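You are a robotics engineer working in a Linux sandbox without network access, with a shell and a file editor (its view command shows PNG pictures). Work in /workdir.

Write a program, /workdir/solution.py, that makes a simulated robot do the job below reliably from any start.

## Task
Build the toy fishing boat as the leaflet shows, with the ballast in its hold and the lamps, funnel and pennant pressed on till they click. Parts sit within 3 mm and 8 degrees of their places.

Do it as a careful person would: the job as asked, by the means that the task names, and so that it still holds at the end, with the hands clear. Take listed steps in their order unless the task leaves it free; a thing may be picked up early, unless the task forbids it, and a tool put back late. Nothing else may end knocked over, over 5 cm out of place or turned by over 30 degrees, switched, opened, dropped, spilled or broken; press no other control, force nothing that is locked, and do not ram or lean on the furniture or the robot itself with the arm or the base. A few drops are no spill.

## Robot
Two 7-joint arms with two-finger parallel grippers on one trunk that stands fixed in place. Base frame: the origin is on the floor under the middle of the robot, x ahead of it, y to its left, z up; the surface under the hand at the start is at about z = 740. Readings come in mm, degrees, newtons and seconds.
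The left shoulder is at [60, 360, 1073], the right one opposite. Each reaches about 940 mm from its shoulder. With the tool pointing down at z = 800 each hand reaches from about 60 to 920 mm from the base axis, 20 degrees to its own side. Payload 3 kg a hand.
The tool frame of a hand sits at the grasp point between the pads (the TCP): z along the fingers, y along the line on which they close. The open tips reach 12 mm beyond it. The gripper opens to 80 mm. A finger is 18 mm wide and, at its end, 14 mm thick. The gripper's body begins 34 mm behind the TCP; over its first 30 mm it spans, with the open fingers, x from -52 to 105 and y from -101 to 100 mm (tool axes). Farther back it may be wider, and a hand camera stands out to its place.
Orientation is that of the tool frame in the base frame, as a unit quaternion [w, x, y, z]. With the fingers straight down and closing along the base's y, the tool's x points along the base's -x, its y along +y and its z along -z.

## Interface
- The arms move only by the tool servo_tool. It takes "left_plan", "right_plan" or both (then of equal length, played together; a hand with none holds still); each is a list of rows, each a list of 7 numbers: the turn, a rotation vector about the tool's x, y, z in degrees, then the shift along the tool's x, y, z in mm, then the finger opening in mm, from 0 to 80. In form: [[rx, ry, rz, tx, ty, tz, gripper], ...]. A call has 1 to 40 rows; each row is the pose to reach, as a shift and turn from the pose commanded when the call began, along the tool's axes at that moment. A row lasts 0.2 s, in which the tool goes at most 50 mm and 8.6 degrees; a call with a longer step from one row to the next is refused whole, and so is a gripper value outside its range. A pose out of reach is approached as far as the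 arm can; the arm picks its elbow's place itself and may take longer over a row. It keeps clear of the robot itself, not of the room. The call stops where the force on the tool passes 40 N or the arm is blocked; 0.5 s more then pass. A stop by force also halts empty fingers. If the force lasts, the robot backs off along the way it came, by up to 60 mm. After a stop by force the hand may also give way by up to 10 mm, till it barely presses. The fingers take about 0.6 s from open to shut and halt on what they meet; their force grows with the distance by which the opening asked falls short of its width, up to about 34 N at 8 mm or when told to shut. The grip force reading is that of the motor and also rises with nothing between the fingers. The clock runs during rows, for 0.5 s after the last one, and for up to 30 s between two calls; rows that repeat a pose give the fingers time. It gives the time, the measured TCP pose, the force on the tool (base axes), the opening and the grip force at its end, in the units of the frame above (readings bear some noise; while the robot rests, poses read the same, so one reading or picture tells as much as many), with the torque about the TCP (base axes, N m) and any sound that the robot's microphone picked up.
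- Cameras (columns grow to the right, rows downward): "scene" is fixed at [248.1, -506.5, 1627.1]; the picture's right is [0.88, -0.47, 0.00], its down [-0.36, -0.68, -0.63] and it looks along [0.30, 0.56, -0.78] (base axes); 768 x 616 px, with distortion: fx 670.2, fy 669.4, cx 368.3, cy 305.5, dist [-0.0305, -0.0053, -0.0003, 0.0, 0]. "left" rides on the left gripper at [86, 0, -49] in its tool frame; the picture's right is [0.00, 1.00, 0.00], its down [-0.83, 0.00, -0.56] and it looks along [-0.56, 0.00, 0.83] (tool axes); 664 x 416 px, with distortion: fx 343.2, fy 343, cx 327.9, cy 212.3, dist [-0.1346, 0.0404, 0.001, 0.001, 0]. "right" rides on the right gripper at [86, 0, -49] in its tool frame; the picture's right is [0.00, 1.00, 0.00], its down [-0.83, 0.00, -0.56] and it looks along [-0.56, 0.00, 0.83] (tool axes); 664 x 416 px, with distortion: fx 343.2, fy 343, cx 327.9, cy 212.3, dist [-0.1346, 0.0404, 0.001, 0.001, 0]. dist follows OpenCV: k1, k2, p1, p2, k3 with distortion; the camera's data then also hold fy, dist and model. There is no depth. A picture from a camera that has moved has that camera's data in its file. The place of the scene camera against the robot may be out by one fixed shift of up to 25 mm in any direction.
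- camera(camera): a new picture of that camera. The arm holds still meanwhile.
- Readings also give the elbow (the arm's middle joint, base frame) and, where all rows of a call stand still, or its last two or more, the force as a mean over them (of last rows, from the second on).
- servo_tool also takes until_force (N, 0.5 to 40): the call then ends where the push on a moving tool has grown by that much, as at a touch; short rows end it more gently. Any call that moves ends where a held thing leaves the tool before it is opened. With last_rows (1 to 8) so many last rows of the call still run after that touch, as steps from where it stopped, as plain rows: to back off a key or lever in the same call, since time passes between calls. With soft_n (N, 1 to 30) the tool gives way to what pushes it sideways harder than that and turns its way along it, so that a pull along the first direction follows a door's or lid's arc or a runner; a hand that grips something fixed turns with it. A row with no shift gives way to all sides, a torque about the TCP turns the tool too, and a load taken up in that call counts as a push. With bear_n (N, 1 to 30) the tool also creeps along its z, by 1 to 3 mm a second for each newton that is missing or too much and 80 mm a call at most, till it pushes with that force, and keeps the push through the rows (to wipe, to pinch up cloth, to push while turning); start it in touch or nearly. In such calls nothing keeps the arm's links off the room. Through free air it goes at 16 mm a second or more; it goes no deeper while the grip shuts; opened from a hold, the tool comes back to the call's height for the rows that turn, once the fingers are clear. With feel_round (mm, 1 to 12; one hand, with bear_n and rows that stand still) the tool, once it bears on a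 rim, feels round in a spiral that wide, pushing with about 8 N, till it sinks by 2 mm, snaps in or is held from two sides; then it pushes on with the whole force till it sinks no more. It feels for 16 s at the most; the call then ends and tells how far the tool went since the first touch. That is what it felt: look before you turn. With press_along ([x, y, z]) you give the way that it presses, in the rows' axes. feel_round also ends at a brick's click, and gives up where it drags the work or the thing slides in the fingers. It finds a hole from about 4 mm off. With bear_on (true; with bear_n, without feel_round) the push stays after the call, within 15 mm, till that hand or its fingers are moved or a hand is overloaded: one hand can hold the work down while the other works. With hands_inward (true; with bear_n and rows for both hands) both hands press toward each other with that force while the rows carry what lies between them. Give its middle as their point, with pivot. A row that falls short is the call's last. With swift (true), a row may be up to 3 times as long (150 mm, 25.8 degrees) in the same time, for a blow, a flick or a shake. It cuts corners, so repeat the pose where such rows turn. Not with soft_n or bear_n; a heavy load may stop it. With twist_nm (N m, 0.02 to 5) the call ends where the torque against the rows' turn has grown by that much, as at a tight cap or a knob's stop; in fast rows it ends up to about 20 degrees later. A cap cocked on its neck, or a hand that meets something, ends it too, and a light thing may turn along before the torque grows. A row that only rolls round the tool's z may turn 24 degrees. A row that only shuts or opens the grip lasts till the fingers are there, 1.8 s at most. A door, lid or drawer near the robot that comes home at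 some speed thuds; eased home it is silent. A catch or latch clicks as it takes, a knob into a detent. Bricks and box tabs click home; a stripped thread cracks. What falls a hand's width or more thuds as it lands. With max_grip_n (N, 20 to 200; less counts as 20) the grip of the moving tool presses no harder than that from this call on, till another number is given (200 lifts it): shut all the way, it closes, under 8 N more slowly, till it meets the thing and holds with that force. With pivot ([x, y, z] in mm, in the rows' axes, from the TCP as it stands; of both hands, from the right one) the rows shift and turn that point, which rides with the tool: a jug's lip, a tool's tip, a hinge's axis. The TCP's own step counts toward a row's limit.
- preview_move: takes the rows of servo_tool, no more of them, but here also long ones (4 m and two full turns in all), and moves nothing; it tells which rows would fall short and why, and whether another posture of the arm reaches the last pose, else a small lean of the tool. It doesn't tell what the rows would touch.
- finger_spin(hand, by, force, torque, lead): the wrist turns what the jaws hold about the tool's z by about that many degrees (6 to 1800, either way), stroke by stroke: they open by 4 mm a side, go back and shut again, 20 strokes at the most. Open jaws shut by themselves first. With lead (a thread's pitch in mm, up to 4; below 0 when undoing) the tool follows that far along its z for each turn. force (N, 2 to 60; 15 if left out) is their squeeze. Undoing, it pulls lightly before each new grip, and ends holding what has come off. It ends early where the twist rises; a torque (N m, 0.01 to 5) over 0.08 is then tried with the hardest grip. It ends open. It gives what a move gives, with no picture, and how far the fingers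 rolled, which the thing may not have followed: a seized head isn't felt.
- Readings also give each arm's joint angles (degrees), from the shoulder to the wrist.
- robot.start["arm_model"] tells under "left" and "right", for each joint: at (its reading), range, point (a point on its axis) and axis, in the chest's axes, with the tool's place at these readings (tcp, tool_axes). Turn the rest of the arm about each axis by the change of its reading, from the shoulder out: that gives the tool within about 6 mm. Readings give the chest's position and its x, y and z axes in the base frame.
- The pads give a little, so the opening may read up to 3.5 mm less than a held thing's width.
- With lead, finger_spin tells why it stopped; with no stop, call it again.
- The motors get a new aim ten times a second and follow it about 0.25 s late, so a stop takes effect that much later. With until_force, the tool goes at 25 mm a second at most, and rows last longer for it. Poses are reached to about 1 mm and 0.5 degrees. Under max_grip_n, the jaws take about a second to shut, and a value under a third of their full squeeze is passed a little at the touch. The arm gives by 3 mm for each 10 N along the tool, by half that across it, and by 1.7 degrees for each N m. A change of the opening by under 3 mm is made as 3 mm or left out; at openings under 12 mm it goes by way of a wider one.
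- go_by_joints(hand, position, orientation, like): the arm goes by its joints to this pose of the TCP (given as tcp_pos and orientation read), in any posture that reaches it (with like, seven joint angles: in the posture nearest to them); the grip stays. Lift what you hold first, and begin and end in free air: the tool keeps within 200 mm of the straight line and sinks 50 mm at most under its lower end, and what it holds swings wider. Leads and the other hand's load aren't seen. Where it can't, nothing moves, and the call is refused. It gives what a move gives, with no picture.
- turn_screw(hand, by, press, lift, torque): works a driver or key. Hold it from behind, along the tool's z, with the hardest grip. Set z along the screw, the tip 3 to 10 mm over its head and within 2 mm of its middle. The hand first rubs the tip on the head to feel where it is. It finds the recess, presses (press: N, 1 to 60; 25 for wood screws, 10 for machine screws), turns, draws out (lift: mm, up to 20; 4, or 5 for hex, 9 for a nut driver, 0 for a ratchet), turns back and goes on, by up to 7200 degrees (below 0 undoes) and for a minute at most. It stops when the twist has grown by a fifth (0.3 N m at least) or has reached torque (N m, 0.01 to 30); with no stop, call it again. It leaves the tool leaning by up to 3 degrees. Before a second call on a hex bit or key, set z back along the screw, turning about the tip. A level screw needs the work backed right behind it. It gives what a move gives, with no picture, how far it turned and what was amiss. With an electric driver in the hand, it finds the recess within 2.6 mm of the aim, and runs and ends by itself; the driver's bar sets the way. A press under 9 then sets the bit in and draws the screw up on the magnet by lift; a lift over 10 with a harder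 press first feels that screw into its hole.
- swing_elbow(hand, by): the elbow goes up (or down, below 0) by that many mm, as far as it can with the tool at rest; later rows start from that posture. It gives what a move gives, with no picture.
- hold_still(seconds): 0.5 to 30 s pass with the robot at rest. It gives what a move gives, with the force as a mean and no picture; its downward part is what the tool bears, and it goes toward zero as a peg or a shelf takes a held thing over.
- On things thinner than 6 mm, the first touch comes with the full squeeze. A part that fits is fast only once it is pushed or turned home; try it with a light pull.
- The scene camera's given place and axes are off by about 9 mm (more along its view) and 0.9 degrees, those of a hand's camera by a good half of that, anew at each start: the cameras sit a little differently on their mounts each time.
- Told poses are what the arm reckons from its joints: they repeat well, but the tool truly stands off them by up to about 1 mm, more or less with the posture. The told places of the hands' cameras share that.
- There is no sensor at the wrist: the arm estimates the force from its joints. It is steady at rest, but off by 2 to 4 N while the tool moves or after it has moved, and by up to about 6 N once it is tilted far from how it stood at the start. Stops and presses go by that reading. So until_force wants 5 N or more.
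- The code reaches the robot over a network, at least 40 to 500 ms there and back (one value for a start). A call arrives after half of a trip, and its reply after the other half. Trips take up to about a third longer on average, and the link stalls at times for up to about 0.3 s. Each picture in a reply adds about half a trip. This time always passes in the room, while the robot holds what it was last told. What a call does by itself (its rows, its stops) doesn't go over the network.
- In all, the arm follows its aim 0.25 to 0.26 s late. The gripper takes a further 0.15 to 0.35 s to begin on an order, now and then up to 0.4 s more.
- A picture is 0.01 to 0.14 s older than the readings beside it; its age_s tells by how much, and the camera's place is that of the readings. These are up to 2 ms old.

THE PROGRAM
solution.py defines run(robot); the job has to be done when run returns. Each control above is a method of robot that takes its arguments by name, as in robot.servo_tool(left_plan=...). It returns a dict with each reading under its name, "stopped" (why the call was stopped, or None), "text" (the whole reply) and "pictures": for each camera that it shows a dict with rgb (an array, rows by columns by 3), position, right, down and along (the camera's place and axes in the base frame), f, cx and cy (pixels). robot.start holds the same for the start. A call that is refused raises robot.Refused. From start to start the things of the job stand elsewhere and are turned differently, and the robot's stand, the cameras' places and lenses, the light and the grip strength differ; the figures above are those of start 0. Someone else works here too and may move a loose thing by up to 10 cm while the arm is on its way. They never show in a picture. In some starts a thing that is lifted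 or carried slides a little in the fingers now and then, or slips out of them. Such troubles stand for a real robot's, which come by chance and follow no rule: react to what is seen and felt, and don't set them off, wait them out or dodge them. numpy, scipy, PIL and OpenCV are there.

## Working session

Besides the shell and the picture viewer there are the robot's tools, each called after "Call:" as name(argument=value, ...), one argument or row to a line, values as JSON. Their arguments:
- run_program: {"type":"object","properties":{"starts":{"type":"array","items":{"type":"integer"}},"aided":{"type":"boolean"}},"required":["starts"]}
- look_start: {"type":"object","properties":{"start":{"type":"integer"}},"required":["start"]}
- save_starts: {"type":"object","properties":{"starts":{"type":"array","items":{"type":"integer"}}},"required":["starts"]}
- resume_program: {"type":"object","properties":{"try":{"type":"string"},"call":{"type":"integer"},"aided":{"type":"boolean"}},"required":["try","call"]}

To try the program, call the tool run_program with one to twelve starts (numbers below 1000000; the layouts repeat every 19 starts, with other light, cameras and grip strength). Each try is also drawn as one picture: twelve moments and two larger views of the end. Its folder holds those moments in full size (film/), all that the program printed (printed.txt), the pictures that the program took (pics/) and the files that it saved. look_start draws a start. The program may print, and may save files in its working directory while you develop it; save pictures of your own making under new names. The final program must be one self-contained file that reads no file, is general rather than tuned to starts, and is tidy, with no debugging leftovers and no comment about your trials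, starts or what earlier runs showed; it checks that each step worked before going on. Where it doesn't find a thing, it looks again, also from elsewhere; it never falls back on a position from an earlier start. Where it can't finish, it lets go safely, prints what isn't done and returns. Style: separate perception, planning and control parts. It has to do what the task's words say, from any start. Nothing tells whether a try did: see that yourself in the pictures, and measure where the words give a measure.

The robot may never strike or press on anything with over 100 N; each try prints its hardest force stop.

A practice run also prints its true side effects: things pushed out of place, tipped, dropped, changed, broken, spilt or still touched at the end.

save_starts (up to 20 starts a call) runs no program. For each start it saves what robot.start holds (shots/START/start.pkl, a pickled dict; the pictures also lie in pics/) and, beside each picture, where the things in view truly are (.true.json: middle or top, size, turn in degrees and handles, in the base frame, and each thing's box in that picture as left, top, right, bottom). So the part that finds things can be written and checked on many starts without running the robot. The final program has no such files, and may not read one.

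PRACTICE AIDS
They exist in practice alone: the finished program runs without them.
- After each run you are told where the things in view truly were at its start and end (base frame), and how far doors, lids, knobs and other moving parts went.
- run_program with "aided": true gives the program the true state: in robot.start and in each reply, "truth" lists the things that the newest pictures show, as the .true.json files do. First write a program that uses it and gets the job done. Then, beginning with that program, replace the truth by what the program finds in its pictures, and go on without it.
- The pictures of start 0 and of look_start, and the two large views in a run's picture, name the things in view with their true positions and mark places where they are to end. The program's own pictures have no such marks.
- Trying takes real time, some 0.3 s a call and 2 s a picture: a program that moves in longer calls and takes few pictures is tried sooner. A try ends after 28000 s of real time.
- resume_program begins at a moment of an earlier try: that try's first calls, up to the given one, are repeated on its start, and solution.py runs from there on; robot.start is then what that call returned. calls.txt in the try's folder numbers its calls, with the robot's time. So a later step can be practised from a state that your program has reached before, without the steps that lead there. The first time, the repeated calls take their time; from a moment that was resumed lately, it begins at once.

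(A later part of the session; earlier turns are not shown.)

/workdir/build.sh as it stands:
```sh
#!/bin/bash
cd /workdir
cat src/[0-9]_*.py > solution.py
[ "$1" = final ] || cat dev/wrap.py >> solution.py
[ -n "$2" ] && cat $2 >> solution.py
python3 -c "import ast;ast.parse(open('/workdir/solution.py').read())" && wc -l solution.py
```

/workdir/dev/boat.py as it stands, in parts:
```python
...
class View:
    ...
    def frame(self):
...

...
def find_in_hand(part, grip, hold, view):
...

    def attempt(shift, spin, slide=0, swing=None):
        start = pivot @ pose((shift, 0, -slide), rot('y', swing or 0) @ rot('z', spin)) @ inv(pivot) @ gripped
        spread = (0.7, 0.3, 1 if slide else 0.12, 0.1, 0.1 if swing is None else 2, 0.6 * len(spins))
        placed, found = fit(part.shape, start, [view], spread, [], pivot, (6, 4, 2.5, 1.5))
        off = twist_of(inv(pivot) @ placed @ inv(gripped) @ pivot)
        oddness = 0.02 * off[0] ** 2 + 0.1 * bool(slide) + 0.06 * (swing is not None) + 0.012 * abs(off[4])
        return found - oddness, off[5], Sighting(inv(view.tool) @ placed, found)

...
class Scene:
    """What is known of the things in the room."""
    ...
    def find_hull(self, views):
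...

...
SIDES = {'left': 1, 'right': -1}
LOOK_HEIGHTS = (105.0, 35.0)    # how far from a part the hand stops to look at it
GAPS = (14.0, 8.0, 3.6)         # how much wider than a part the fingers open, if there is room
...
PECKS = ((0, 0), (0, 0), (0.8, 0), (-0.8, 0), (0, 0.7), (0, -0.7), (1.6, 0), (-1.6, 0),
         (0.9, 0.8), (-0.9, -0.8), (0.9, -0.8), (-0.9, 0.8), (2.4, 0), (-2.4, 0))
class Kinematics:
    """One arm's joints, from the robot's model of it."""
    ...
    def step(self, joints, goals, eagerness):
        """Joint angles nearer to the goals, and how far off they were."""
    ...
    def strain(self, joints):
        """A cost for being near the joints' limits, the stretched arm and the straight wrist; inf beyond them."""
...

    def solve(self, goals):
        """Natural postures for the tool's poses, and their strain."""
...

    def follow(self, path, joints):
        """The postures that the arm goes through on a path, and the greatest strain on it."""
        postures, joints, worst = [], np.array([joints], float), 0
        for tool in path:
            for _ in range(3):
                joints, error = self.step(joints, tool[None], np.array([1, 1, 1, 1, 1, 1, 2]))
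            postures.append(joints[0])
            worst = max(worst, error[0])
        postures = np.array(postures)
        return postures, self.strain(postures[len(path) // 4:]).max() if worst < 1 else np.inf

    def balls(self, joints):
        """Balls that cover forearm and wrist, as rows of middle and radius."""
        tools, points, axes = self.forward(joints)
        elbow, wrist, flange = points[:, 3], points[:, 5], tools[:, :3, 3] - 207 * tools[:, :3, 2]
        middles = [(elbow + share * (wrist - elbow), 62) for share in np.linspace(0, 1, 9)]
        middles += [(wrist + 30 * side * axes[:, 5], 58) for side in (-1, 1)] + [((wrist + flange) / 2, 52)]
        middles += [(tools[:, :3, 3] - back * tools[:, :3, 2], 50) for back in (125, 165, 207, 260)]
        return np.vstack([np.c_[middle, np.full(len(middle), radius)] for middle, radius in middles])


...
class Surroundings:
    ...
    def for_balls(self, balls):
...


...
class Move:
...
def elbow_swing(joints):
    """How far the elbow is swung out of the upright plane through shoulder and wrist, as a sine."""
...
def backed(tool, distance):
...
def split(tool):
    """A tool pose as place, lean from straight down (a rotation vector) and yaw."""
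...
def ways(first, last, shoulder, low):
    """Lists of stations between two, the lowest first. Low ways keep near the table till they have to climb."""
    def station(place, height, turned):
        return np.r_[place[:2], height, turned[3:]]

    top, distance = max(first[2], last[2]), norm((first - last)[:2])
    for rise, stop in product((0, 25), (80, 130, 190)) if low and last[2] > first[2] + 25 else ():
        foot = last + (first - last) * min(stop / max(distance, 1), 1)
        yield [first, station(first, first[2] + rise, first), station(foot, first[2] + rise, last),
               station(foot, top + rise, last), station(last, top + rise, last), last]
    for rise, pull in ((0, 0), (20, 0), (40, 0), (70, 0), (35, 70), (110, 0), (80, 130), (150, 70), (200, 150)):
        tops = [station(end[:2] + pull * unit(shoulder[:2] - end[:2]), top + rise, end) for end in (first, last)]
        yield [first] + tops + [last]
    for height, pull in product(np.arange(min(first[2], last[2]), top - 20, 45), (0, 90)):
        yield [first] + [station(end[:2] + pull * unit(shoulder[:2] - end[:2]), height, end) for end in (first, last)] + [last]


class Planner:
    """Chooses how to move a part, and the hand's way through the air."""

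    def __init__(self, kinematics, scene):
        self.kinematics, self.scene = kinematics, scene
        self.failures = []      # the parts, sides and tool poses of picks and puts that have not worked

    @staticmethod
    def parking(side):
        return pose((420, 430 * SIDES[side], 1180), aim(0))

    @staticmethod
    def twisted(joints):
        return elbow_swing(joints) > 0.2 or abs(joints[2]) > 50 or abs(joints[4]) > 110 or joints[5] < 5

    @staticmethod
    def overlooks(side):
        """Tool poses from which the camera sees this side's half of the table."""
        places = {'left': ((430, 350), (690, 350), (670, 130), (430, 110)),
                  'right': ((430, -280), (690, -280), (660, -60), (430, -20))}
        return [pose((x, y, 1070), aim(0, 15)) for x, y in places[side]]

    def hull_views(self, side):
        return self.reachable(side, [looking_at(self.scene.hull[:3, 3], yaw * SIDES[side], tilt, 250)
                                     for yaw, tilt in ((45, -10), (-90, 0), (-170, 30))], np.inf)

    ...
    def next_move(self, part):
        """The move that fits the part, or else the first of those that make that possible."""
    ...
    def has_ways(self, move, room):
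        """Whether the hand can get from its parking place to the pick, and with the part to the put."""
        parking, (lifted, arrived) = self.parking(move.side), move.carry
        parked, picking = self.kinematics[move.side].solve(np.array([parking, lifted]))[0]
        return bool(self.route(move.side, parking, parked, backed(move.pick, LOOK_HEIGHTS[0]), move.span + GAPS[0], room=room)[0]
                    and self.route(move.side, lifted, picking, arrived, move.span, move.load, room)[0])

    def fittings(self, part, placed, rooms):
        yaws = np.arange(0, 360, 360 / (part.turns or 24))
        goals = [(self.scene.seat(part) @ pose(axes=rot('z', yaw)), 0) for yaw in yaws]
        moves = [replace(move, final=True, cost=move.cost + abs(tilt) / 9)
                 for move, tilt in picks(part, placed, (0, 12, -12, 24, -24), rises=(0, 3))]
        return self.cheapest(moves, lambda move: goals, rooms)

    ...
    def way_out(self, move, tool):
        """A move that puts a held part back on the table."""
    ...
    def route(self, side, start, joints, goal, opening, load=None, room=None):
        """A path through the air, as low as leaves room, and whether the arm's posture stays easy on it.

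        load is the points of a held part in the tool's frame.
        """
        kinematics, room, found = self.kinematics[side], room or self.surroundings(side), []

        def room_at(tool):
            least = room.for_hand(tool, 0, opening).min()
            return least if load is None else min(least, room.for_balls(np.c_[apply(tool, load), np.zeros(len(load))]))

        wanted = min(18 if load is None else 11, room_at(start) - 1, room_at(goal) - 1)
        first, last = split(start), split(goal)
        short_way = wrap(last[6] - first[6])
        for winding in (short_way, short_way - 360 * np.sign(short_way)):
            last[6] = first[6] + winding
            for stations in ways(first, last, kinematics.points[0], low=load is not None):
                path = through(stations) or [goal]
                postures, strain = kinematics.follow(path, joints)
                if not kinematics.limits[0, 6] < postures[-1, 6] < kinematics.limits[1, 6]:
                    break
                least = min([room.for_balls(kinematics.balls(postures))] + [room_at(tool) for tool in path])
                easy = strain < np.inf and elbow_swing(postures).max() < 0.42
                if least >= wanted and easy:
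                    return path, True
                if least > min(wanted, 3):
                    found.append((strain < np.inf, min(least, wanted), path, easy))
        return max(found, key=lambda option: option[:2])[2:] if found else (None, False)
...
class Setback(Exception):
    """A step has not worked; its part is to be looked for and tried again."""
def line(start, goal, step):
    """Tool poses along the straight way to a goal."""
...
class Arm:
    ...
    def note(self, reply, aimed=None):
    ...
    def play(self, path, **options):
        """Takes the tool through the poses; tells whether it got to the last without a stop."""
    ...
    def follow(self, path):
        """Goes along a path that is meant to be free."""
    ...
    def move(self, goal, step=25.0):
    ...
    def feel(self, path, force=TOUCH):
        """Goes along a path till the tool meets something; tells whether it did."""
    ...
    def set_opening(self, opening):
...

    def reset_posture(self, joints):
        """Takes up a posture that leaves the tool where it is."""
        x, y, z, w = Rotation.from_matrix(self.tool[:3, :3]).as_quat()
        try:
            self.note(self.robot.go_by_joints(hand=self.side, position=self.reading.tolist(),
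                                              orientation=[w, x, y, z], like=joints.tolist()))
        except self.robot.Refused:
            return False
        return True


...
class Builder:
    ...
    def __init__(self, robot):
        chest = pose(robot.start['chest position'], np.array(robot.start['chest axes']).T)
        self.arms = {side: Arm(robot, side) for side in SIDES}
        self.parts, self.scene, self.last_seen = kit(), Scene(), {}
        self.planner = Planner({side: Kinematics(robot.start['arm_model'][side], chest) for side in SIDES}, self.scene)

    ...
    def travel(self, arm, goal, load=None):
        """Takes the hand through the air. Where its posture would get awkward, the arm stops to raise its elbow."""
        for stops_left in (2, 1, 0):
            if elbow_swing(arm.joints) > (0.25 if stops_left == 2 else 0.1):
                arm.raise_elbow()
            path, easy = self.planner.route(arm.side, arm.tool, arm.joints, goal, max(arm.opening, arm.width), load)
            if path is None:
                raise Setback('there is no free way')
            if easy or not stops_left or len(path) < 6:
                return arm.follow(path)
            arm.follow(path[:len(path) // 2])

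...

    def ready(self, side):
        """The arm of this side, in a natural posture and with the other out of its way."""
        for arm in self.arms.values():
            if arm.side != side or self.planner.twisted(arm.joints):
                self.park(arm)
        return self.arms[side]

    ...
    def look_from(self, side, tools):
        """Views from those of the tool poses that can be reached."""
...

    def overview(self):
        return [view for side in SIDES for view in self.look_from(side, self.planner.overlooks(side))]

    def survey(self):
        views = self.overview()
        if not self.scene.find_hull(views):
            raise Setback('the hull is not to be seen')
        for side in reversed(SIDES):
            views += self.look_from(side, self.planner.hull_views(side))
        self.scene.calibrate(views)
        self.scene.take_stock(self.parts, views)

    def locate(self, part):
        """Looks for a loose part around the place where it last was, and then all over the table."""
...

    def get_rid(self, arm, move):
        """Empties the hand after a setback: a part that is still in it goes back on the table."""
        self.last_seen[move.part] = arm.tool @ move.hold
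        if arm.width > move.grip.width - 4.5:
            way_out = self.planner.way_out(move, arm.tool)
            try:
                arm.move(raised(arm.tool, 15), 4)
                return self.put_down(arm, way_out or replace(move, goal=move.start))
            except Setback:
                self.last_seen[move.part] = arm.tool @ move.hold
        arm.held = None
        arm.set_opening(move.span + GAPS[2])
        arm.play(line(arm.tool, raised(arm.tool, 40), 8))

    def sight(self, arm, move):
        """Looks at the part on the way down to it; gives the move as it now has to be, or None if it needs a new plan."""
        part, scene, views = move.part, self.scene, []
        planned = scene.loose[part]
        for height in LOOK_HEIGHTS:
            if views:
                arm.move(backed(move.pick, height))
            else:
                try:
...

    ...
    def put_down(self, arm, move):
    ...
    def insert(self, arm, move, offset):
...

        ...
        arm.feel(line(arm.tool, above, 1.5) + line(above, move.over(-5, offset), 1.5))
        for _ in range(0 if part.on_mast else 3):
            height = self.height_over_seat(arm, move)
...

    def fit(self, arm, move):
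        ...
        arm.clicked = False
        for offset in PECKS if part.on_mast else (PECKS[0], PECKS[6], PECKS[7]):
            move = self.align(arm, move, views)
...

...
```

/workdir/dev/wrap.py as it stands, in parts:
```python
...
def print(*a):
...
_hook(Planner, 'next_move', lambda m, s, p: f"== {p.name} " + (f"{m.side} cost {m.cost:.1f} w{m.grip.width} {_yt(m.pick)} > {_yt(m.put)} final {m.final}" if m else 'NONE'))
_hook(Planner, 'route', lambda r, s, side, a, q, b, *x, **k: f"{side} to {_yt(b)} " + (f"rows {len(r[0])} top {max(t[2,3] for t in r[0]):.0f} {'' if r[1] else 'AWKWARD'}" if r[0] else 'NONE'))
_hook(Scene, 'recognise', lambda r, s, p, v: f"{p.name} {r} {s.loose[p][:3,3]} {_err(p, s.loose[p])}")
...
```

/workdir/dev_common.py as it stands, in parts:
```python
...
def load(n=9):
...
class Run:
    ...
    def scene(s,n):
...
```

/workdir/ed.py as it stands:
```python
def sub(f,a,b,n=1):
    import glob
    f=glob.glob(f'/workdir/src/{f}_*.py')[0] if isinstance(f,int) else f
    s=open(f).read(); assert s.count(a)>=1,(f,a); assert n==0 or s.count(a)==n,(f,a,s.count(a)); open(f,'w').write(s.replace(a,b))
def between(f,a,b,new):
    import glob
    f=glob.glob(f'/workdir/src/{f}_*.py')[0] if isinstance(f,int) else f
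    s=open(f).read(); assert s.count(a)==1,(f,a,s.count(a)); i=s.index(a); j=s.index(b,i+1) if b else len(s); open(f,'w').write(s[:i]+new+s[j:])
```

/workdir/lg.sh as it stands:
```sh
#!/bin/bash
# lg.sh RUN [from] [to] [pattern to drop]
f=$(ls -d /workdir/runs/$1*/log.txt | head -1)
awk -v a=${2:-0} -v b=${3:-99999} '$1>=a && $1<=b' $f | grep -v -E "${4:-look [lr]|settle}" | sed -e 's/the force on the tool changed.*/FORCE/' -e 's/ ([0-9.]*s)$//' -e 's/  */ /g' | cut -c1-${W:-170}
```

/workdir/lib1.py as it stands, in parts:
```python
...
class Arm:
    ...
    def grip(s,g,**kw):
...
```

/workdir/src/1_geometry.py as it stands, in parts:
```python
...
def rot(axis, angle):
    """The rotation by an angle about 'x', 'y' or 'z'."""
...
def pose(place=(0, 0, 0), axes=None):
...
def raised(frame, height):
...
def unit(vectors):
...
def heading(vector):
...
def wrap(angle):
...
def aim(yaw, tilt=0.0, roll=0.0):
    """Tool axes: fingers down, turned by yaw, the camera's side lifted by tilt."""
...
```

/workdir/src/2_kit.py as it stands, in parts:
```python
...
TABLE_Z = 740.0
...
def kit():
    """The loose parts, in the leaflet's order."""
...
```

```bash
cd /workdir && python3 - <<'EOF'
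from ed import *
# in-hand: tall parts lean freely
sub(3,"""
    def attempt(shift, spin, slide=0, swing=None):
        start = pivot @ pose((shift, 0, -slide), rot('y', swing or 0) @ rot('z', spin)) @ inv(pivot) @ gripped
        spread = (0.7, 0.3, 1 if slide else 0.12, 0.1, 0.1 if swing is None else 2, 0.6 * len(spins))
""","""    lean = 1.5 if part.name == 'mast' else 0.1

    def attempt(shift, spin, slide=0, swing=None):
        start = pivot @ pose((shift, 0, -slide), rot('y', swing or 0) @ rot('z', spin)) @ inv(pivot) @ gripped
        spread = (0.7, 0.3, 1 if slide else 0.12, lean, lean if swing is None else 2, 0.6 * len(spins))
""")
sub(6,"for _ in range(0 if part.on_mast else 3):","for _ in range(0 if part.on_mast or part.name == 'mast' else 3):")
sub(6,"for offset in PECKS if part.on_mast else (PECKS[0], PECKS[6], PECKS[7]):","for offset in PECKS if part.on_mast or part.name == 'mast' else (PECKS[0], PECKS[6], PECKS[7]):")
# routes
between(4,"    def follow(self, path, joints):","    def balls(",'''    def follow(self, path, joints):
        """The postures that the arm goes through on a path; None if it can't, or if its wrist would flip."""
        postures = [np.array(joints, float)]
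        for tool in path:
            joints = postures[-1][None]
            for _ in range(3):
                joints, error = self.step(joints, tool[None], np.array([1, 1, 1, 1, 1, 1, 2]))
            if error[0] > 1 or joints[0, 5] < min(8, postures[0][5] - 1):
                return None
            postures.append(joints[0])
        return np.array(postures[1:])

''')
between(4,"    for height, pull in product(np.arange(min(first[2]","class Planner",'''    for rise, pull in ((15, 0), (60, 0), (120, 0), (120, 100)):
        tops = [station(end[:2] + pull * unit(shoulder[:2] - end[:2]), top + rise, end) for end in (first, last)]
        yield [first, tops[0]] + [end * (1, 1, 1, 0, 0, 0, 1) for end in tops] + [tops[1], last]
    for height, pull in product(np.arange(min(first[2], last[2]), top - 20, 45), (0, 90)):
        yield [first] + [station(end[:2] + pull * unit(shoulder[:2] - end[:2]), height, end) for end in (first, last)] + [last]


@dataclass
class Route:
    path: list
    room: float
    within_limits: bool     # whether the joints keep well within their limits
    elbow_up: bool

    @property
    def easy(self):
        return self.within_limits and self.elbow_up


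''')
between(4,"        return bool(self.route(move.side, parking","    def fittings(",'''        legs = ((parking, parked, backed(move.pick, LOOK_HEIGHTS[0]), move.span + GAPS[0], None),
                (lifted, picking, arrived, move.span, move.load))
        return all(route and route.within_limits for route in (self.route(move.side, *leg, room) for leg in legs))

''')
sub(4,'''        """A path through the air, as low as leaves room, and whether the arm's posture stays easy on it.

        load is the points of a held part in the tool's frame.
        """''','''        """A way through the air, as low as leaves room; None if there is none. load is a held part's points."""''')
between(4,"                postures, strain = kinematics.follow(path, joints)",None,'''                postures = kinematics.follow(path, joints)
                if postures is None:
                    continue
                if not kinematics.limits[0, 6] < postures[-1, 6] < kinematics.limits[1, 6]:
                    break
                least = min([wanted, room.for_balls(kinematics.balls(postures))] + [room_at(tool) for tool in path])
                route = Route(path, least, kinematics.strain(postures[len(path) // 4:]).max() < np.inf,
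                              elbow_swing(postures).max() < 0.42)
                if least == wanted and route.easy:
                    return route
                if least > min(wanted - 1, 3):
                    found.append(route)
        return max(found, key=lambda route: (route.within_limits, route.room), default=None)
''')
between(6,"            path, easy = self.planner.route(","    def ready(",'''            route = self.planner.route(arm.side, arm.tool, arm.joints, goal, max(arm.opening, arm.width), load)
            if route is None:
                raise Setback('there is no free way')
            if route.easy or not stops_left or len(route.path) < 6:
                return arm.follow(route.path)
            arm.follow(route.path[:len(route.path) // 2])

    def park(self, arm, load=None):
        """Takes the hand to its parking place, in a natural posture; if need be straight up and then by the joints."""
        parking = self.planner.parking(arm.side)
        try:
            if norm(arm.tool[:3, 3] - parking[:3, 3]) > 20:
                self.travel(arm, parking, load)
            if not self.planner.twisted(arm.joints):
                return
        except Setback:
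            arm.play(line(arm.tool, raised(arm.tool, max(parking[2, 3] - arm.tool[2, 3], 0)), 20))
        if arm.tool[2, 3] < parking[2, 3] - 150:
            raise Setback(f'the {arm.side} arm is stuck')
        arm.go_by_joints(parking, self.planner.kinematics[arm.side].solve(parking[None])[0][0])

''')
between(5,"    def reset_posture(",None,'''    def go_by_joints(self, goal, joints):
        """Goes to a pose high over the table, in the posture nearest to these joint angles."""
        x, y, z, w = Rotation.from_matrix(goal[:3, :3]).as_quat()
        with suppress(self.robot.Refused):
            self.note(self.robot.go_by_joints(hand=self.side, position=goal[:3, 3].tolist(),
                                              orientation=[w, x, y, z], like=joints.tolist()))


''')
between(6,"    def get_rid(","    def sight(",'''    def get_rid(self, arm, move):
        """Empties the hand after a setback: a part that is still in it goes back on the table."""
        def holding():
            return arm.width > move.grip.width - 4.5

        for attempt in range(3):
            if holding() and arm.held:
                with suppress(Setback):
                    arm.move(raised(arm.tool, 15), 4)
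                    if attempt:
                        self.park(arm, move.load)
                    self.put_down(arm, self.planner.way_out(move, arm.tool) or replace(move, goal=move.start))
        if arm.held:
            arm.held, self.last_seen[move.part] = None, arm.tool @ move.hold
            if holding():
                arm.feel(line(arm.tool, raised(arm.tool, TABLE_Z - arm.tool[2, 3]), 5))
            arm.set_opening(move.span + GAPS[2])
            arm.play(line(arm.tool, raised(arm.tool, 40), 8))

''')
sub('/workdir/dev/wrap.py','''(f"rows {len(r[0])} top {max(t[2,3] for t in r[0]):.0f} {'' if r[1] else 'AWKWARD'}" if r[0] else 'NONE'))''','''(f"rows {len(r.path)} top {max(t[2,3] for t in r.path):.0f} room {r.room:.0f} {'' if r.within_limits else 'STRAINED'} {'' if r.elbow_up else 'ELBOW'}" if r else 'NONE'))''')
EOF
cat > t24.py <<'EOF'
# replay next_move at a picture of a run
from dev_common import *
B=load(); R=Run(B,sys.argv[1]); c=max(k for k in R.P if k<=int(sys.argv[2])); sc=R.scene(c); st=int(sys.argv[1].split('start')[1])%19
s0=pickle.load(open(f'shots/{st}/start.pkl','rb')); chest=B.pose(s0['chest position'],np.array(s0['chest axes']).T)
pl=B.Planner({s:B.Kinematics(s0['arm_model'][s],chest) for s in B.SIDES},sc); p=R.K[sys.argv[3]]
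def yt(T): return f"{T[:3,3].round()} y{B.heading(-T[:3,0]):.0f} t{np.degrees(np.arcsin(T[2,0])):.0f}"
f=pl.route
def route(side,a,q,b,*x,**k):
    t=time.time(); r=f(side,a,q,b,*x,**k); print(' ',yt(b),r and (len(r.path),round(r.room),r.within_limits,r.elbow_up,pl.kinematics[side].follow(r.path,q)[:,5].min().round()),f'{time.time()-t:.1f}s'); return r
pl.route=route; m=pl.next_move(p); print(m.side,m.cost,yt(m.pick),yt(m.put))
EOF
python3 t24.py 026_start4 247 funnel; python3 -c "
import pickle;s=pickle.load(open('/workdir/shots/4/start.pkl','rb'));print(s['arm_model']['right']['range'])"
```

```text
  [394.  32. 837.] y168 t40 (42, 18, np.True_, np.True_, np.float64(44.0)) 0.1s
  [ 555. -303.  789.] y90 t-34 (25, 11, np.True_, np.True_, np.float64(21.0)) 0.3s
  [ 566. -282.  867.] y60 t12 (22, 18, np.True_, np.True_, np.float64(44.0)) 0.1s
  [611.  92. 885.] y60 t12 (20, 11, np.True_, np.True_, np.float64(35.0)) 1.1s
right 8.94385686883539 [460.  17. 756.] y168 t40 [ 555. -303.  769.] y90 t-34
[[-164.0, 164.0], [-99.0, 99.0], [-164.0, 164.0], [6.0, 174.0], [-164.0, 164.0], [-33.0, 179.0], [-209.0, 119.0]]
```

```bash
cd /workdir && python3 - <<'EOF'
from ed import *
sub(4,"        return all(route and route.within_limits for route in (self.route(move.side, *leg, room) for leg in legs))","""        routes = (self.route(move.side, *leg, room) for leg in legs)
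        return all(route and (route.within_limits or room.caution < 1) for route in routes)""")
between(4,"    @staticmethod\n    def overlooks(side):","    def hull_views(",'''    @staticmethod
    def overlooks(side, round_number):
        """Tool poses from which the camera sees this side's half of the table, other ones in each of three rounds."""
        places = {'left': ((430, 350), (690, 350), (670, 130), (430, 110)),
                  'right': ((430, -280), (690, -280), (660, -60), (430, -20))}
        dx, dy, yaw, tilt = ((0, 0, 0, 15), (-20, 90, 25, 5), (10, 30, -35, 20))[round_number % 3]
        return [pose((x + dx, y + dy * SIDES[side], 1070), aim(yaw * SIDES[side], tilt)) for x, y in places[side]]

''')
between(6,"    def overview(self):","        for side in reversed(SIDES):",'''    def overview(self):
        number = next(self.rounds)
        return [view for side in SIDES for view in self.look_from(side, self.planner.overlooks(side, number))]

    def survey(self):
        views = []
        for _ in range(3):
            views += self.overview()
            if self.scene.find_hull(views):
                break
        else:
            raise Setback('the hull is not to be seen')
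''')
sub(6,"        self.parts, self.scene, self.last_seen = kit(), Scene(), {}\n","        self.parts, self.scene, self.last_seen, self.rounds = kit(), Scene(), {}, count()\n")
EOF
./build.sh && python3 -c "import solution"
```

```text
2013 solution.py
```

Call:
run_program(
  starts=[4,5,6,7],
  aided=true,
)

```text
start 4: the program ran to its end; ended at 978 s after 400 calls; force stops 0; side effects: none; picture: runs/027_start4/film.png
truly, at the start (base frame, mm): ballast weight middle [703.0, -331.0, 750.0], turned 37.0 degrees; hatch cover middle [566.0, -233.0, 751.0], turned 116.0 degrees; deck house middle [431.0, 295.0, 752.0], turned 41.0 degrees; wheelhouse middle [470.0, 108.0, 753.0], turned 35.0 degrees; wheelhouse roof middle [605.0, 392.0, 744.0], turned -55.0 degrees; net drum middle [751.0, 254.0, 755.0], turned -59.0 degrees; toy lifebuoy middle [800.0, 331.0, 745.0], turned -84.0 degrees; mast middle [779.0, -205.0, 809.0], turned -94.0 degrees; lookout tub middle [797.0, 63.0, 747.0], turned 46.0 degrees; roof lamp middle [350.0, -206.0, 747.0], turned -57.0 degrees; port lamp middle [722.0, 9.0, 747.0], turned 162.0 degrees; starboard lamp middle [771.0, -264.0, 747.0], turned 16.0 degrees; ship funnel middle [464.0, 16.0, 752.0], turned 168.0 degrees; pennant middle [475.0, -116.0, 745.0], turned -138.0 degrees; toy hull middle [610.0, 50.0, 809.0], turned -90.0 degrees; mast block middle [779.0, -205.0, 754.0], turned -94.0 degrees
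truly, at the end (base frame, mm): hatch cover middle [611.0, -17.0, 802.0], turned -90.0 degrees; deck house middle [611.0, 68.0, 809.0], turned -90.0 degrees; wheelhouse middle [611.0, 45.0, 834.0], turned 89.0 degrees; wheelhouse roof middle [610.0, 45.0, 851.0], turned -90.0 degrees; net drum middle [611.0, 151.0, 814.0], turned -90.0 degrees; toy lifebuoy middle [610.0, 201.0, 802.0], turned -80.0 degrees; mast middle [610.0, -73.0, 830.0], turned -167.0 degrees; lookout tub middle [611.0, -73.0, 871.0], turned -47.0 degrees; roof lamp middle [611.0, 45.0, 867.0], turned -85.0 degrees; port lamp middle [653.0, 45.0, 807.0], turned -43.0 degrees; starboard lamp middle [569.0, 44.0, 807.0], turned 93.0 degrees; ship funnel middle [610.0, 93.0, 840.0], turned -137.0 degrees; pennant middle [611.0, -87.0, 898.0], turned -89.0 degrees
The boat is built.
calls 400 pictures 97 clock 977.6 real 628

start 5: the program ran to its end; ended at 1127 s after 440 calls; force stops 0; side effects: none; picture: runs/027_start5/film.png
truly, at the start (base frame, mm): ballast weight middle [710.0, -220.0, 750.0], turned -40.0 degrees; hatch cover middle [480.0, -234.0, 751.0], turned -172.0 degrees; deck house middle [526.0, 396.0, 752.0], turned 168.0 degrees; wheelhouse middle [416.0, 207.0, 753.0], turned 66.0 degrees; wheelhouse roof middle [726.0, 442.0, 744.0], turned 115.0 degrees; net drum middle [642.0, 495.0, 755.0], turned -146.0 degrees; toy lifebuoy middle [804.0, 175.0, 745.0], turned 16.0 degrees; mast middle [813.0, -106.0, 809.0], turned -118.0 degrees; lookout tub middle [639.0, -164.0, 747.0], turned 153.0 degrees; roof lamp middle [539.0, -124.0, 747.0], turned -105.0 degrees; port lamp middle [772.0, -5.0, 747.0], turned -71.0 degrees; starboard lamp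 middle [538.0, 260.0, 747.0], turned -34.0 degrees; ship funnel middle [694.0, -56.0, 752.0], turned 171.0 degrees; pennant middle [496.0, 144.0, 745.0], turned -102.0 degrees; toy hull middle [660.0, 150.0, 809.0], turned -90.0 degrees
truly, at the end (base frame, mm): hatch cover middle [659.0, 85.0, 802.0], turned 90.0 degrees; deck house middle [659.0, 169.0, 809.0], turned -90.0 degrees; wheelhouse middle [659.0, 145.0, 834.0], turned 0.0 degrees; wheelhouse roof middle [659.0, 146.0, 851.0], turned 90.0 degrees; net drum middle [659.0, 251.0, 814.0], turned 89.0 degrees; toy lifebuoy middle [660.0, 302.0, 802.0], turned -81.0 degrees; mast middle [658.0, 27.0, 830.0], turned 152.0 degrees; lookout tub middle [658.0, 27.0, 871.0], turned 65.0 degrees; roof lamp middle [659.0, 146.0, 867.0], turned 132.0 degrees; port lamp middle [701.0, 146.0, 807.0], turned -158.0 degrees; starboard lamp middle [617.0, 146.0, 807.0], turned -86.0 degrees; ship funnel middle [659.0, 194.0, 840.0], turned -131.0 degrees; pennant middle [658.0, 14.0, 898.0], turned -89.0 degrees
The boat is built.
calls 440 pictures 104 clock 1126.8 real 700

start 6: the program ran to its end; ended at 1362 s after 504 calls; force stops 0; side effects: none; picture: runs/027_start6/film.png
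truly, at the start (base frame, mm): ballast weight middle [446.0, -275.0, 750.0], turned 83.0 degrees; hatch cover middle [799.0, -303.0, 751.0], turned -24.0 degrees; deck house middle [799.0, 266.0, 752.0], turned -27.0 degrees; wheelhouse middle [684.0, 349.0, 753.0], turned 6.0 degrees; wheelhouse roof middle [512.0, 366.0, 744.0], turned 170.0 degrees; net drum middle [830.0, -34.0, 755.0], turned -60.0 degrees; toy lifebuoy middle [452.0, 86.0, 745.0], turned 164.0 degrees; mast middle [668.0, -218.0, 809.0], turned -92.0 degrees; lookout tub middle [653.0, -334.0, 747.0], turned -110.0 degrees; roof lamp middle [770.0, -151.0, 747.0], turned -164.0 degrees; port lamp middle [746.0, -213.0, 747.0], turned 14.0 degrees; starboard lamp middle [446.0, -168.0, 747.0], turned -84.0 degrees; ship funnel middle [801.0, 84.0, 752.0], turned -22.0 degrees; pennant middle [525.0, -59.0, 745.0], turned -57.0 degrees; mast block middle [668.0, -218.0, 754.0], turned -92.0 degrees; toy hull middle [660.0, 50.0, 809.0], turned -90.0 degrees
truly, at the end (base frame, mm): hatch cover middle [660.0, -18.0, 802.0], turned -90.0 degrees; deck house middle [660.0, 67.0, 809.0], turned -90.0 degrees; wheelhouse middle [660.0, 44.0, 834.0], turned 0.0 degrees; wheelhouse roof middle [660.0, 44.0, 851.0], turned 90.0 degrees; net drum middle [660.0, 149.0, 814.0], turned -90.0 degrees; mast middle [660.0, -75.0, 830.0], turned 175.0 degrees; lookout tub middle [660.0, -75.0, 871.0], turned 156.0 degrees; roof lamp middle [660.0, 43.0, 867.0], turned -79.0 degrees; port lamp middle [702.0, 43.0, 807.0], turned 36.0 degrees; starboard lamp middle [618.0, 43.0, 807.0], turned 88.0 degrees; ship funnel middle [660.0, 91.0, 840.0], turned -141.0 degrees; pennant middle [658.0, -88.0,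 898.0], turned -95.0 degrees
starboard lamp: it is not where it was
deck house: it has slipped out of the fingers
The boat is built.
calls 504 pictures 114 clock 1361.5 real 767

start 7: the program ran to its end; ended at 1300 s after 485 calls; force stops 0; side effects: none; picture: runs/027_start7/film.png
truly, at the start (base frame, mm): ballast weight middle [795.0, -307.0, 750.0], turned -95.0 degrees; hatch cover middle [529.0, -228.0, 751.0], turned -174.0 degrees; deck house middle [432.0, 144.0, 752.0], turned 13.0 degrees; wheelhouse middle [665.0, 377.0, 753.0], turned -125.0 degrees; wheelhouse roof middle [782.0, 435.0, 744.0], turned 23.0 degrees; net drum middle [396.0, 276.0, 755.0], turned -87.0 degrees; toy lifebuoy middle [549.0, 51.0, 745.0], turned 73.0 degrees; mast middle [725.0, -174.0, 809.0], turned -119.0 degrees; lookout tub middle [469.0, -65.0, 747.0], turned -153.0 degrees; roof lamp middle [563.0, -27.0, 747.0], turned -140.0 degrees; port lamp middle [802.0, -50.0, 747.0], turned 10.0 degrees; starboard lamp middle [876.0, 314.0, 747.0], turned -142.0 degrees; ship funnel middle [789.0, 162.0, 752.0], turned -66.0 degrees; pennant middle [628.0, -160.0, 745.0], turned -97.0 degrees; toy hull middle [660.0, 100.0, 809.0], turned -90.0 degrees; mast block middle [725.0, -174.0, 754.0], turned -119.0 degrees
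truly, at the end (base frame, mm): hatch cover middle [659.0, 37.0, 802.0], turned 90.0 degrees; deck house middle [659.0, 121.0, 809.0], turned -90.0 degrees; wheelhouse middle [665.0, 377.0, 753.0], turned -125.0 degrees; wheelhouse roof middle [782.0, 435.0, 744.0], turned 23.0 degrees; net drum middle [660.0, 204.0, 814.0], turned 89.0 degrees; toy lifebuoy middle [660.0, 254.0, 802.0], turned 178.0 degrees; mast middle [725.0, -174.0, 809.0], turned -119.0 degrees; lookout tub middle [469.0, -65.0, 747.0], turned -153.0 degrees; roof lamp middle [563.0, -27.0, 747.0], turned -140.0 degrees; port lamp middle [701.0, 98.0, 807.0], turned 78.0 degrees; starboard lamp middle [617.0, 98.0, 807.0], turned 108.0 degrees; ship funnel middle [417.0, 107.0, 759.0], turned 152.0 degrees; pennant middle [628.0, -160.0, 745.0], turned -97.0 degrees
funnel: it has slipped out of the fingers
funnel: the right arm fell short
funnel: it is not to be seen
funnel: it is not to be seen
funnel: it is not to be seen
funnel: it is not to be seen
funnel: it is not to be seen
funnel: it is not to be seen
funnel: it is not to be seen
Not done: funnel, wheelhouse, roof, roof lamp, mast, lookout tub, pennant
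calls 485 pictures 145 clock 1299.5 real 815
```

```bash
cd /workdir; for r in 027_start4 027_start5 027_start6 027_start7; do echo $r; ./sm.sh $r | cut -c1-250 | grep -E "FR|in-|NOT|PRINT|fallen|snap[23]|move.*move"; done; n=$(grep "PRINT funnel: it has slipped" runs/027_start7/log.txt | head -1 | awk '{print $1}'); W=210 ./lg.sh 027_start7 $((n-3)) $((n+22)) "look [lr]|settle|route"
```

```text
027_start4
34 ballast r5.0  gj in+[ 0.46 0.34 -0.57] ok e0.74 | starboard lamp r10.4 move sw | starboard lamp r6.6 move
79 starboard lamp r1.8  sw gj in+[0.6 0.22 1.17] snap18 | port lamp r13.4 move sw | port lamp r6.3 move
234 funnel r1.3  in+[ 0.82 -0.21 1.01] snap25
   400 977.6 PRINT The boat is built.
   400 977.6 PRINT calls 400 pictures 97 clock 977.6 real 628
027_start5
33 ballast r3.6  gj in+[0.7 0.22 0.41] ok e0.87 | starboard lamp r13.2 move sw | starboard lamp l5.9 move sw sw gj
84 starboard lamp l1.4  gj in+[ 0.31 -0.31 1.39] snap18 | port lamp l10.7 move sw | port lamp l5.6 move sw
128 port lamp l1.1  FR in+[-1.49 1.52 1.79] snap18
204 deck house l1.9  gj in+[-0.06 -0.45 -0.82] ok e1.00 | funnel l8.2 move sw | funnel r4.8 move
258 funnel l0.9  FR in+[-1.07 -0.34 1.71] snap18
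326 roof lamp l0.2  FR in+[-1.42 1.22 2.6 ] snap18
395 pennant r0.1  sw sw in-[ 0.68 0.7 11.25] in-[ 0.39 -0. 11.3 ] in-[ 0.62 -0.29 11.38] in-[-0.49 0.39 10.99] in-[-0.39 -0.78 11.13] in-[ 0.82 0.18 10.77] in-[ 1.49 -1.5 11.61] in+[-0.55 1.4 1.71] snap18 sw
   440 1126.8 PRINT The boat is built.
   440 1126.8 PRINT calls 440 pictures 104 clock 1126.8 real 700
027_start6
   61 188.4 PRINT starboard lamp: it is not where it was
   69 207.9 find_fallen starboard lamp True [ 440.43 -237.56 746.99] up [ 1. -0. 0.] ERR [ 0.54 1.72 -0.01] tilt 90/90 yaw 169.0/81 (0.5s) | starboard lamp r6.6 move
82 starboard lamp r1.5  in+[0.82 0.31 2.5 ] snap18 | port lamp r11.2 move sw | port lamp r8.0 move
132 port lamp r1.3  in+[-0.71 0.27 2.15] snap25
148 hatch cover r0.0  FR in+[-1.54 -0.02 1.09] ok e0.77
   214 588.8 PRINT deck house: it has slipped out of the fingers sw sw NOT e0.23
   227 626.2 find_fallen deck house True [790.94 266.33 740.13] up [-0. 0. 1.] ERR [-0.06 -0.68 0.13] tilt 0/0 yaw -27.0/-26 (0.4s)
227 deck house l8.6  in+[-0.33 0.1 -0.14] ok e0.98 | funnel l7.2 move sw | funnel r3.9 move gj sw
329 roof l1.3  in+[ 0.39 -0.54 -1.58] ok e0.97 | roof lamp r7.3 move | roof lamp r4.9 move sw sw sw
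377 roof lamp r0.1  sw FR in+[ 0.99 -0.53 2.02] snap25
   504 1361.5 PRINT The boat is built.
   504 1361.5 PRINT calls 504 pictures 114 clock 1361.5 real 767
027_start7
34 ballast r3.6  in+[0.46 0.11 0.1 ] ok e0.72 | starboard lamp l9.7 move | starboard lamp l9.5 move sw | starboard lamp l5.9 move sw
87 starboard lamp l1.4  FR in+[0.45 1.1 1.04] snap18 | port lamp r9.4 move | port lamp r5.2 move gj
156 hatch cover r1.3  sw gj FR in+[-2.08 4.1 -0.39] ok e0.74
218 deck house r1.1  in+[ 0.05 -0.39 -0.56] ok e1.00 | funnel l9.8 move gj | funnel l4.1 move
   280 754.6 PRINT funnel: it has slipped out of the fingers
   288 771.5 find_fallen funnel True [509.47 215.11 752.03] up [1. 0. 0.] ERR [0.5 0.29 0.03] tilt 90/90 yaw 87.0/-90 (0.9s) | funnel r6.4 move sw
   303 815.9 PRINT funnel: the right arm fell short sw
   313 841.0 find_fallen funnel False (10.6s)
   330 878.7 find_fallen funnel False (14.0s)
   330 878.7 PRINT funnel: it is not to be seen
   338 911.3 find_fallen funnel False (9.3s) gj
   356 951.4 find_fallen funnel False (10.8s)
   356 951.4 PRINT funnel: it is not to be seen gj
   365 982.9 find_fallen funnel False (7.4s)
   382 1018.1 find_fallen funnel False (11.0s)
   382 1018.1 PRINT funnel: it is not to be seen
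   390 1048.5 find_fallen funnel False (6.2s)
   407 1081.5 find_fallen funnel False (12.1s)
   407 1081.5 PRINT funnel: it is not to be seen
   415 1112.1 find_fallen funnel False (7.5s) gj
   433 1150.9 find_fallen funnel False (8.7s)
   433 1150.9 PRINT funnel: it is not to be seen gj
   442 1180.3 find_fallen funnel False (7.7s)
   459 1216.2 find_fallen funnel False (10.4s)
   459 1216.2 PRINT funnel: it is not to be seen
   467 1246.0 find_fallen funnel False (7.4s)
   484 1280.5 find_fallen funnel False (15.0s)
   484 1280.5 PRINT funnel: it is not to be seen
   485 1299.5 PRINT Not done: funnel, wheelhouse, roof, roof lamp, mast, lookout tub, pennant
   485 1299.5 PRINT calls 485 pictures 145 clock 1299.5 real 815
 277 745.1 servo l 5 [453.1, 174.7, 783.1] F [1.0, 0.4, -1.5] w 23.5 q [ 11 21 13 140 -9 31 6] el 306
 278 751.3 servo l 24 [552.2, 161.0, 883.8] F [-0.8, -0.6, -0.1] w 0.0 q [ 3 15 21 131 -29 38 -74] el 323 heard: thud stopped in row 24 (left hand): the held thing left the tool; the commanded pose is now the m
 279 752.9 servo l 2 [552.0, 160.9, 884.2] F [-0.7, -0.6, 0.2] w 27.9 q [ 3 15 21 131 -29 38 -74] el 323
 280 754.6 servo l 6 [552.3, 160.0, 923.6] F [-0.5, 0.5, 0.4] w 27.9 q [ 2 10 23 130 -24 42 -78] el 323
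 280 754.6 PRINT funnel: it has slipped out of the fingers
 281 760.1 servo l 24 [556.5, 161.4, 984.7] F [-0.3, 1.0, -0.2] w 79.6 q [ 5 17 16 108 3 79 14] el 323
 282 761.1 servo l 2 [556.9, 161.3, 985.5] F [0.2, 0.9, 0.6] w 79.6 q [ 5 18 15 106 4 80 19] el 323
 284 764.9 servo l 15 [554.4, 157.7, 985.4] F [0.2, -1.2, 0.1] w 79.6 q [ 8 16 20 110 -18 78 -24] el 309
 286 770.6 servo l 24 [554.6, 165.2, 986.0] F [-0.2, 0.2, -0.1] w 79.6 q [ 3 7 12 123 26 60 60] el 337
 287 771.5 servo l 2 [554.2, 165.4, 984.9] F [-0.4, 0.3, 0.3] w 79.6 q [ 3 7 12 123 26 60 59] el 336
 288 771.5 note_loose funnel True e0.89 c0.88 [509.47 215.11 752.03] up 0.0
 288 771.5 find_fallen funnel True [509.47 215.11 752.03] up [1. 0. 0.] ERR [0.5 0.29 0.03] tilt 90/90 yaw 87.0/-90
 288 771.5 next_move == funnel right cost 6.4 w24 [485.5 216.6 756.4] y-4 t-29 > [418.1 106. 767.5] y30 t53 final False
 289 780.4 servo l 21 [420.0, 429.7, 1179.8] F [-0.1, -0.2, 0.0] w 79.6 q [ -4 -35 -5 136 -3 79 -8] el 358
 290 787.1 servo r 24 [428.9, -16.5, 892.3] F [-0.2, -0.8, -0.7] w 38.4 q [ 9 9 33 141 -48 25 86] el -296
 291 789.9 servo r 11 [435.2, 219.2, 847.3] F [0.0, -0.8, 0.0] w 38.4 q [ 38 42 27 99 -66 48 109] el -168
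 292 789.9 recognise funnel True [508.57 214.59 752.01] ERR [-0.4 -0.39 0.02] tilt 90/90 yaw 87.0/-6
 293 791.9 servo r 4 [466.9, 216.2, 786.4] F [-1.1, -0.8, 2.2] w 38.4 q [ 38 50 23 93 -70 44 109] el -152
 294 791.9 recognise funnel True [508.98 214.49 751.68] ERR [ 0.01 -0.43 -0.3 ] tilt 90/90 yaw 87.0/-5
 295 795.8 servo r 13 7.0 [484.5, 215.6, 755.9] F [0.2, -0.9, 0.9] w 38.4 q [ 39 55 21 89 -71 42 109] el -146
 296 797.2 servo r 2 [484.5, 215.6, 755.9] F [0.1, -0.8, 0.9] w 23.1 q [ 39 55 21 89 -71 42 109] el -146
 297 798.7 servo r 5 [484.7, 215.3, 775.4] F [-0.6, -1.6, 0.7] w 23.1 q [ 37 53 24 90 -71 44 108] el -154
 298 799.8 swing r 0 [484.5, 215.4, 775.2] F [0.2, -1.6, 0.9] w 23.1 q [ 41 52 18 91 -66 41 107] el -145 right hand out of reach, approached as far as the arm can: row 1
 299 806.2 servo r 24 [332.2, 0.1, 986.7] F [-1.1, 0.0, -1.2] w 23.1 q [ 20 18 29 111 5 95 24] el -265
 300 809.2 servo r 12 [416.0, 106.8, 786.6] F [0.1, -1.7, -0.8] w 23.1 q [ 34 68 22 59 -3 106 23] el -152
 301 812.6 servo r 14 5 [416.8, 106.2, 765.9] F [0.3, -0.6, 3.1] w 23.1 q [ 35 71 22 56 -3 105 22] el -150
 302 814.0 servo r 2 [416.8, 106.1, 764.0] F [0.2, -1.0, 0.5] w 38.1 q [ 35 71 22 56 -3 105 22] el -149
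```

```bash
cd /workdir && W=230 ./lg.sh 027_start7 302 330 "look [lr]|settle|route|servo . [0-9]+ \[.*el -?[0-9]+$"; sed -n 255,273p src/3_perception.py; cat > t25.py <<'EOF'
# contact sheet of a run's pictures
from dev_common import *
B=load(); R=Run(B,sys.argv[1]); cs=[c for c in R.P if int(sys.argv[2])<=c<=int(sys.argv[3])][:6]; ims=[]
for c in cs:
    im=cv2.imread(R.F[c]+'.png'); cv2.putText(im,str(c),(5,20),0,0.7,(255,0,255),2); ims.append(cv2.resize(im,None,fx=.75,fy=.75,interpolation=cv2.INTER_AREA))
while len(ims)%3: ims.append(0*ims[0])
cv2.imwrite('v/a.png',np.vstack([np.hstack(ims[i:i+3]) for i in range(0,len(ims),3)]))
EOF
python3 t25.py 027_start7 304 314
```

```text
 302 814.0 servo r 2 [416.8, 106.1, 764.0] F [0.2, -1.0, 0.5] w 38.1 q [ 35 71 22 56 -3 105 22] el -149
 303 815.9 servo r 7 [440.9, 120.6, 784.5] F [-0.5, -0.8, -1.0] w 38.1 q [ 40 84 22 27 -4 120 22] el -128 right hand out of reach, approached as far as the arm can: row 6 (row 6: the arm is stretched; short by 20.0 m
 303 815.9 PRINT funnel: the right arm fell short
 304 816.9 swing r 0 [440.7, 119.7, 785.0] F [-0.3, -0.6, -1.0] w 38.1 q [ 40 83 21 30 -3 119 22] el -130 right hand out of reach, approached as far as the arm can: row 1
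 305 822.6 servo r 24 [326.2, -178.0, 1260.5] F [0.3, -0.2, -0.4] w 38.1 q [ 12 -23 16 111 5 119 11] el -348
 306 826.1 servo r 15 [417.5, -428.7, 1181.5] F [0.8, 0.1, -0.2] w 38.1 q [ 3 -36 -10 136 -6 80 -5] el -380
 307 830.6 servo l 19 [421.2, 105.6, 984.0] F [0.2, 1.0, 0.3] w 79.6 q [ 10 1 20 129 12 72 24] el 317
 309 834.4 servo l 15 [419.2, 102.1, 984.6] F [1.2, -0.8, 1.1] w 79.6 q [ 15 2 24 127 -10 75 -16] el 305
 311 840.0 servo l 24 [419.1, 108.5, 985.0] F [0.3, 0.5, 0.5] w 79.6 q [ 9 -10 19 144 34 53 60] el 331
 312 841.0 servo l 2 [418.9, 108.7, 985.0] F [0.4, 0.5, 0.1] w 79.6 q [ 9 -11 18 144 36 53 62] el 330
 313 841.0 note_loose funnel False e0.31 c0.34 [563.67 -38. 776.89] up -0.6
 313 841.0 find_fallen funnel False 
 314 855.2 servo l 16 [408.4, 439.4, 1070.2] F [0.0, 1.1, 0.7] w 79.6 q [ -7 -31 -6 148 -2 68 14] el 358
 316 858.2 servo l 11 [669.4, 438.6, 1070.7] F [-0.1, 0.0, 0.7] w 79.6 q [-4 14 -4 99 3 72 16] el 376
 318 861.0 servo l 10 [649.9, 218.3, 1070.8] F [-2.1, 0.7, -0.9] w 79.6 q [ 9 12 4 102 2 70 37] el 330
 320 864.0 servo l 11 [410.0, 198.9, 1071.3] F [-0.4, -0.2, -0.1] w 79.6 q [ 14 -27 9 145 8 66 43] el 363
 322 867.5 servo l 13 [420.1, 429.9, 1180.5] F [0.1, 0.2, 0.4] w 79.6 q [ 8 -36 -14 136 -8 80 -2] el 397
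 323 870.1 servo r 10 [409.2, -369.3, 1070.2] F [0.4, 0.3, 0.9] w 79.6 q [ -1 -33 -2 150 1 68 22] el -360
 325 873.1 servo r 11 [669.1, -369.5, 1070.0] F [0.8, 0.9, -0.9] w 79.6 q [ 0 13 -1 100 2 71 23] el -362
 327 875.9 servo r 10 [639.0, -149.5, 1069.5] F [-0.3, -0.2, -0.5] w 79.6 q [ 13 14 7 100 2 70 44] el -315
 329 878.7 servo r 10 [408.6, -110.0, 1069.7] F [-0.7, -1.2, -1.1] w 79.6 q [ 19 -19 14 138 10 64 53] el -351
 330 878.7 note_loose funnel False e0.28 c0.47 [1030.62 -347.43 752. ] up 0.0
 330 878.7 find_fallen funnel False 
 330 878.7 PRINT funnel: it is not to be seen
    """A level grid of points over the area, and how well each has the colour where no known thing is seen."""
    x, y = np.meshgrid(np.arange(*area[0], cell), np.arange(*area[1], cell), indexing='ij')
    points = np.stack([x, y, np.full(x.shape, height)], -1)
    looked = [view.pixels(points) for view in views]
    matches = np.array([view.match(pixels, COLOURS.index(colour)) * shown for view, (pixels, shown) in zip(views, looked)])
    likely, result = matches.max(0) > 0.3, np.zeros(x.shape, np.float32)
    rays = [(points[likely] - view.eye) * (view.eye[2] - floor - 2) / (view.eye[2] - height) for view in views]
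    shown = np.array([view.pixels(view.eye + ray, blockers)[1] for view, ray in zip(views, rays)])
    result[likely] = (matches[:, likely] * shown).sum(0) / (shown.sum(0) + 0.3)
    return points, result


def likely_spots(points, patch, size, most=6):
    """The places where a colour map has a patch of this size, each with how much it stands out."""
    cells = size / norm(points[1, 0] - points[0, 0])
    inner, outer = (cv2.GaussianBlur(patch, (0, 0), k * cells, borderType=cv2.BORDER_REPLICATE) for k in (0.3, 0.9))
    merit, spots = inner - outer, []
    while len(spots) < most and merit.max() > 0.03:
        spots.append((points.reshape(-1, 3)[merit.argmax()], merit.max()))
```

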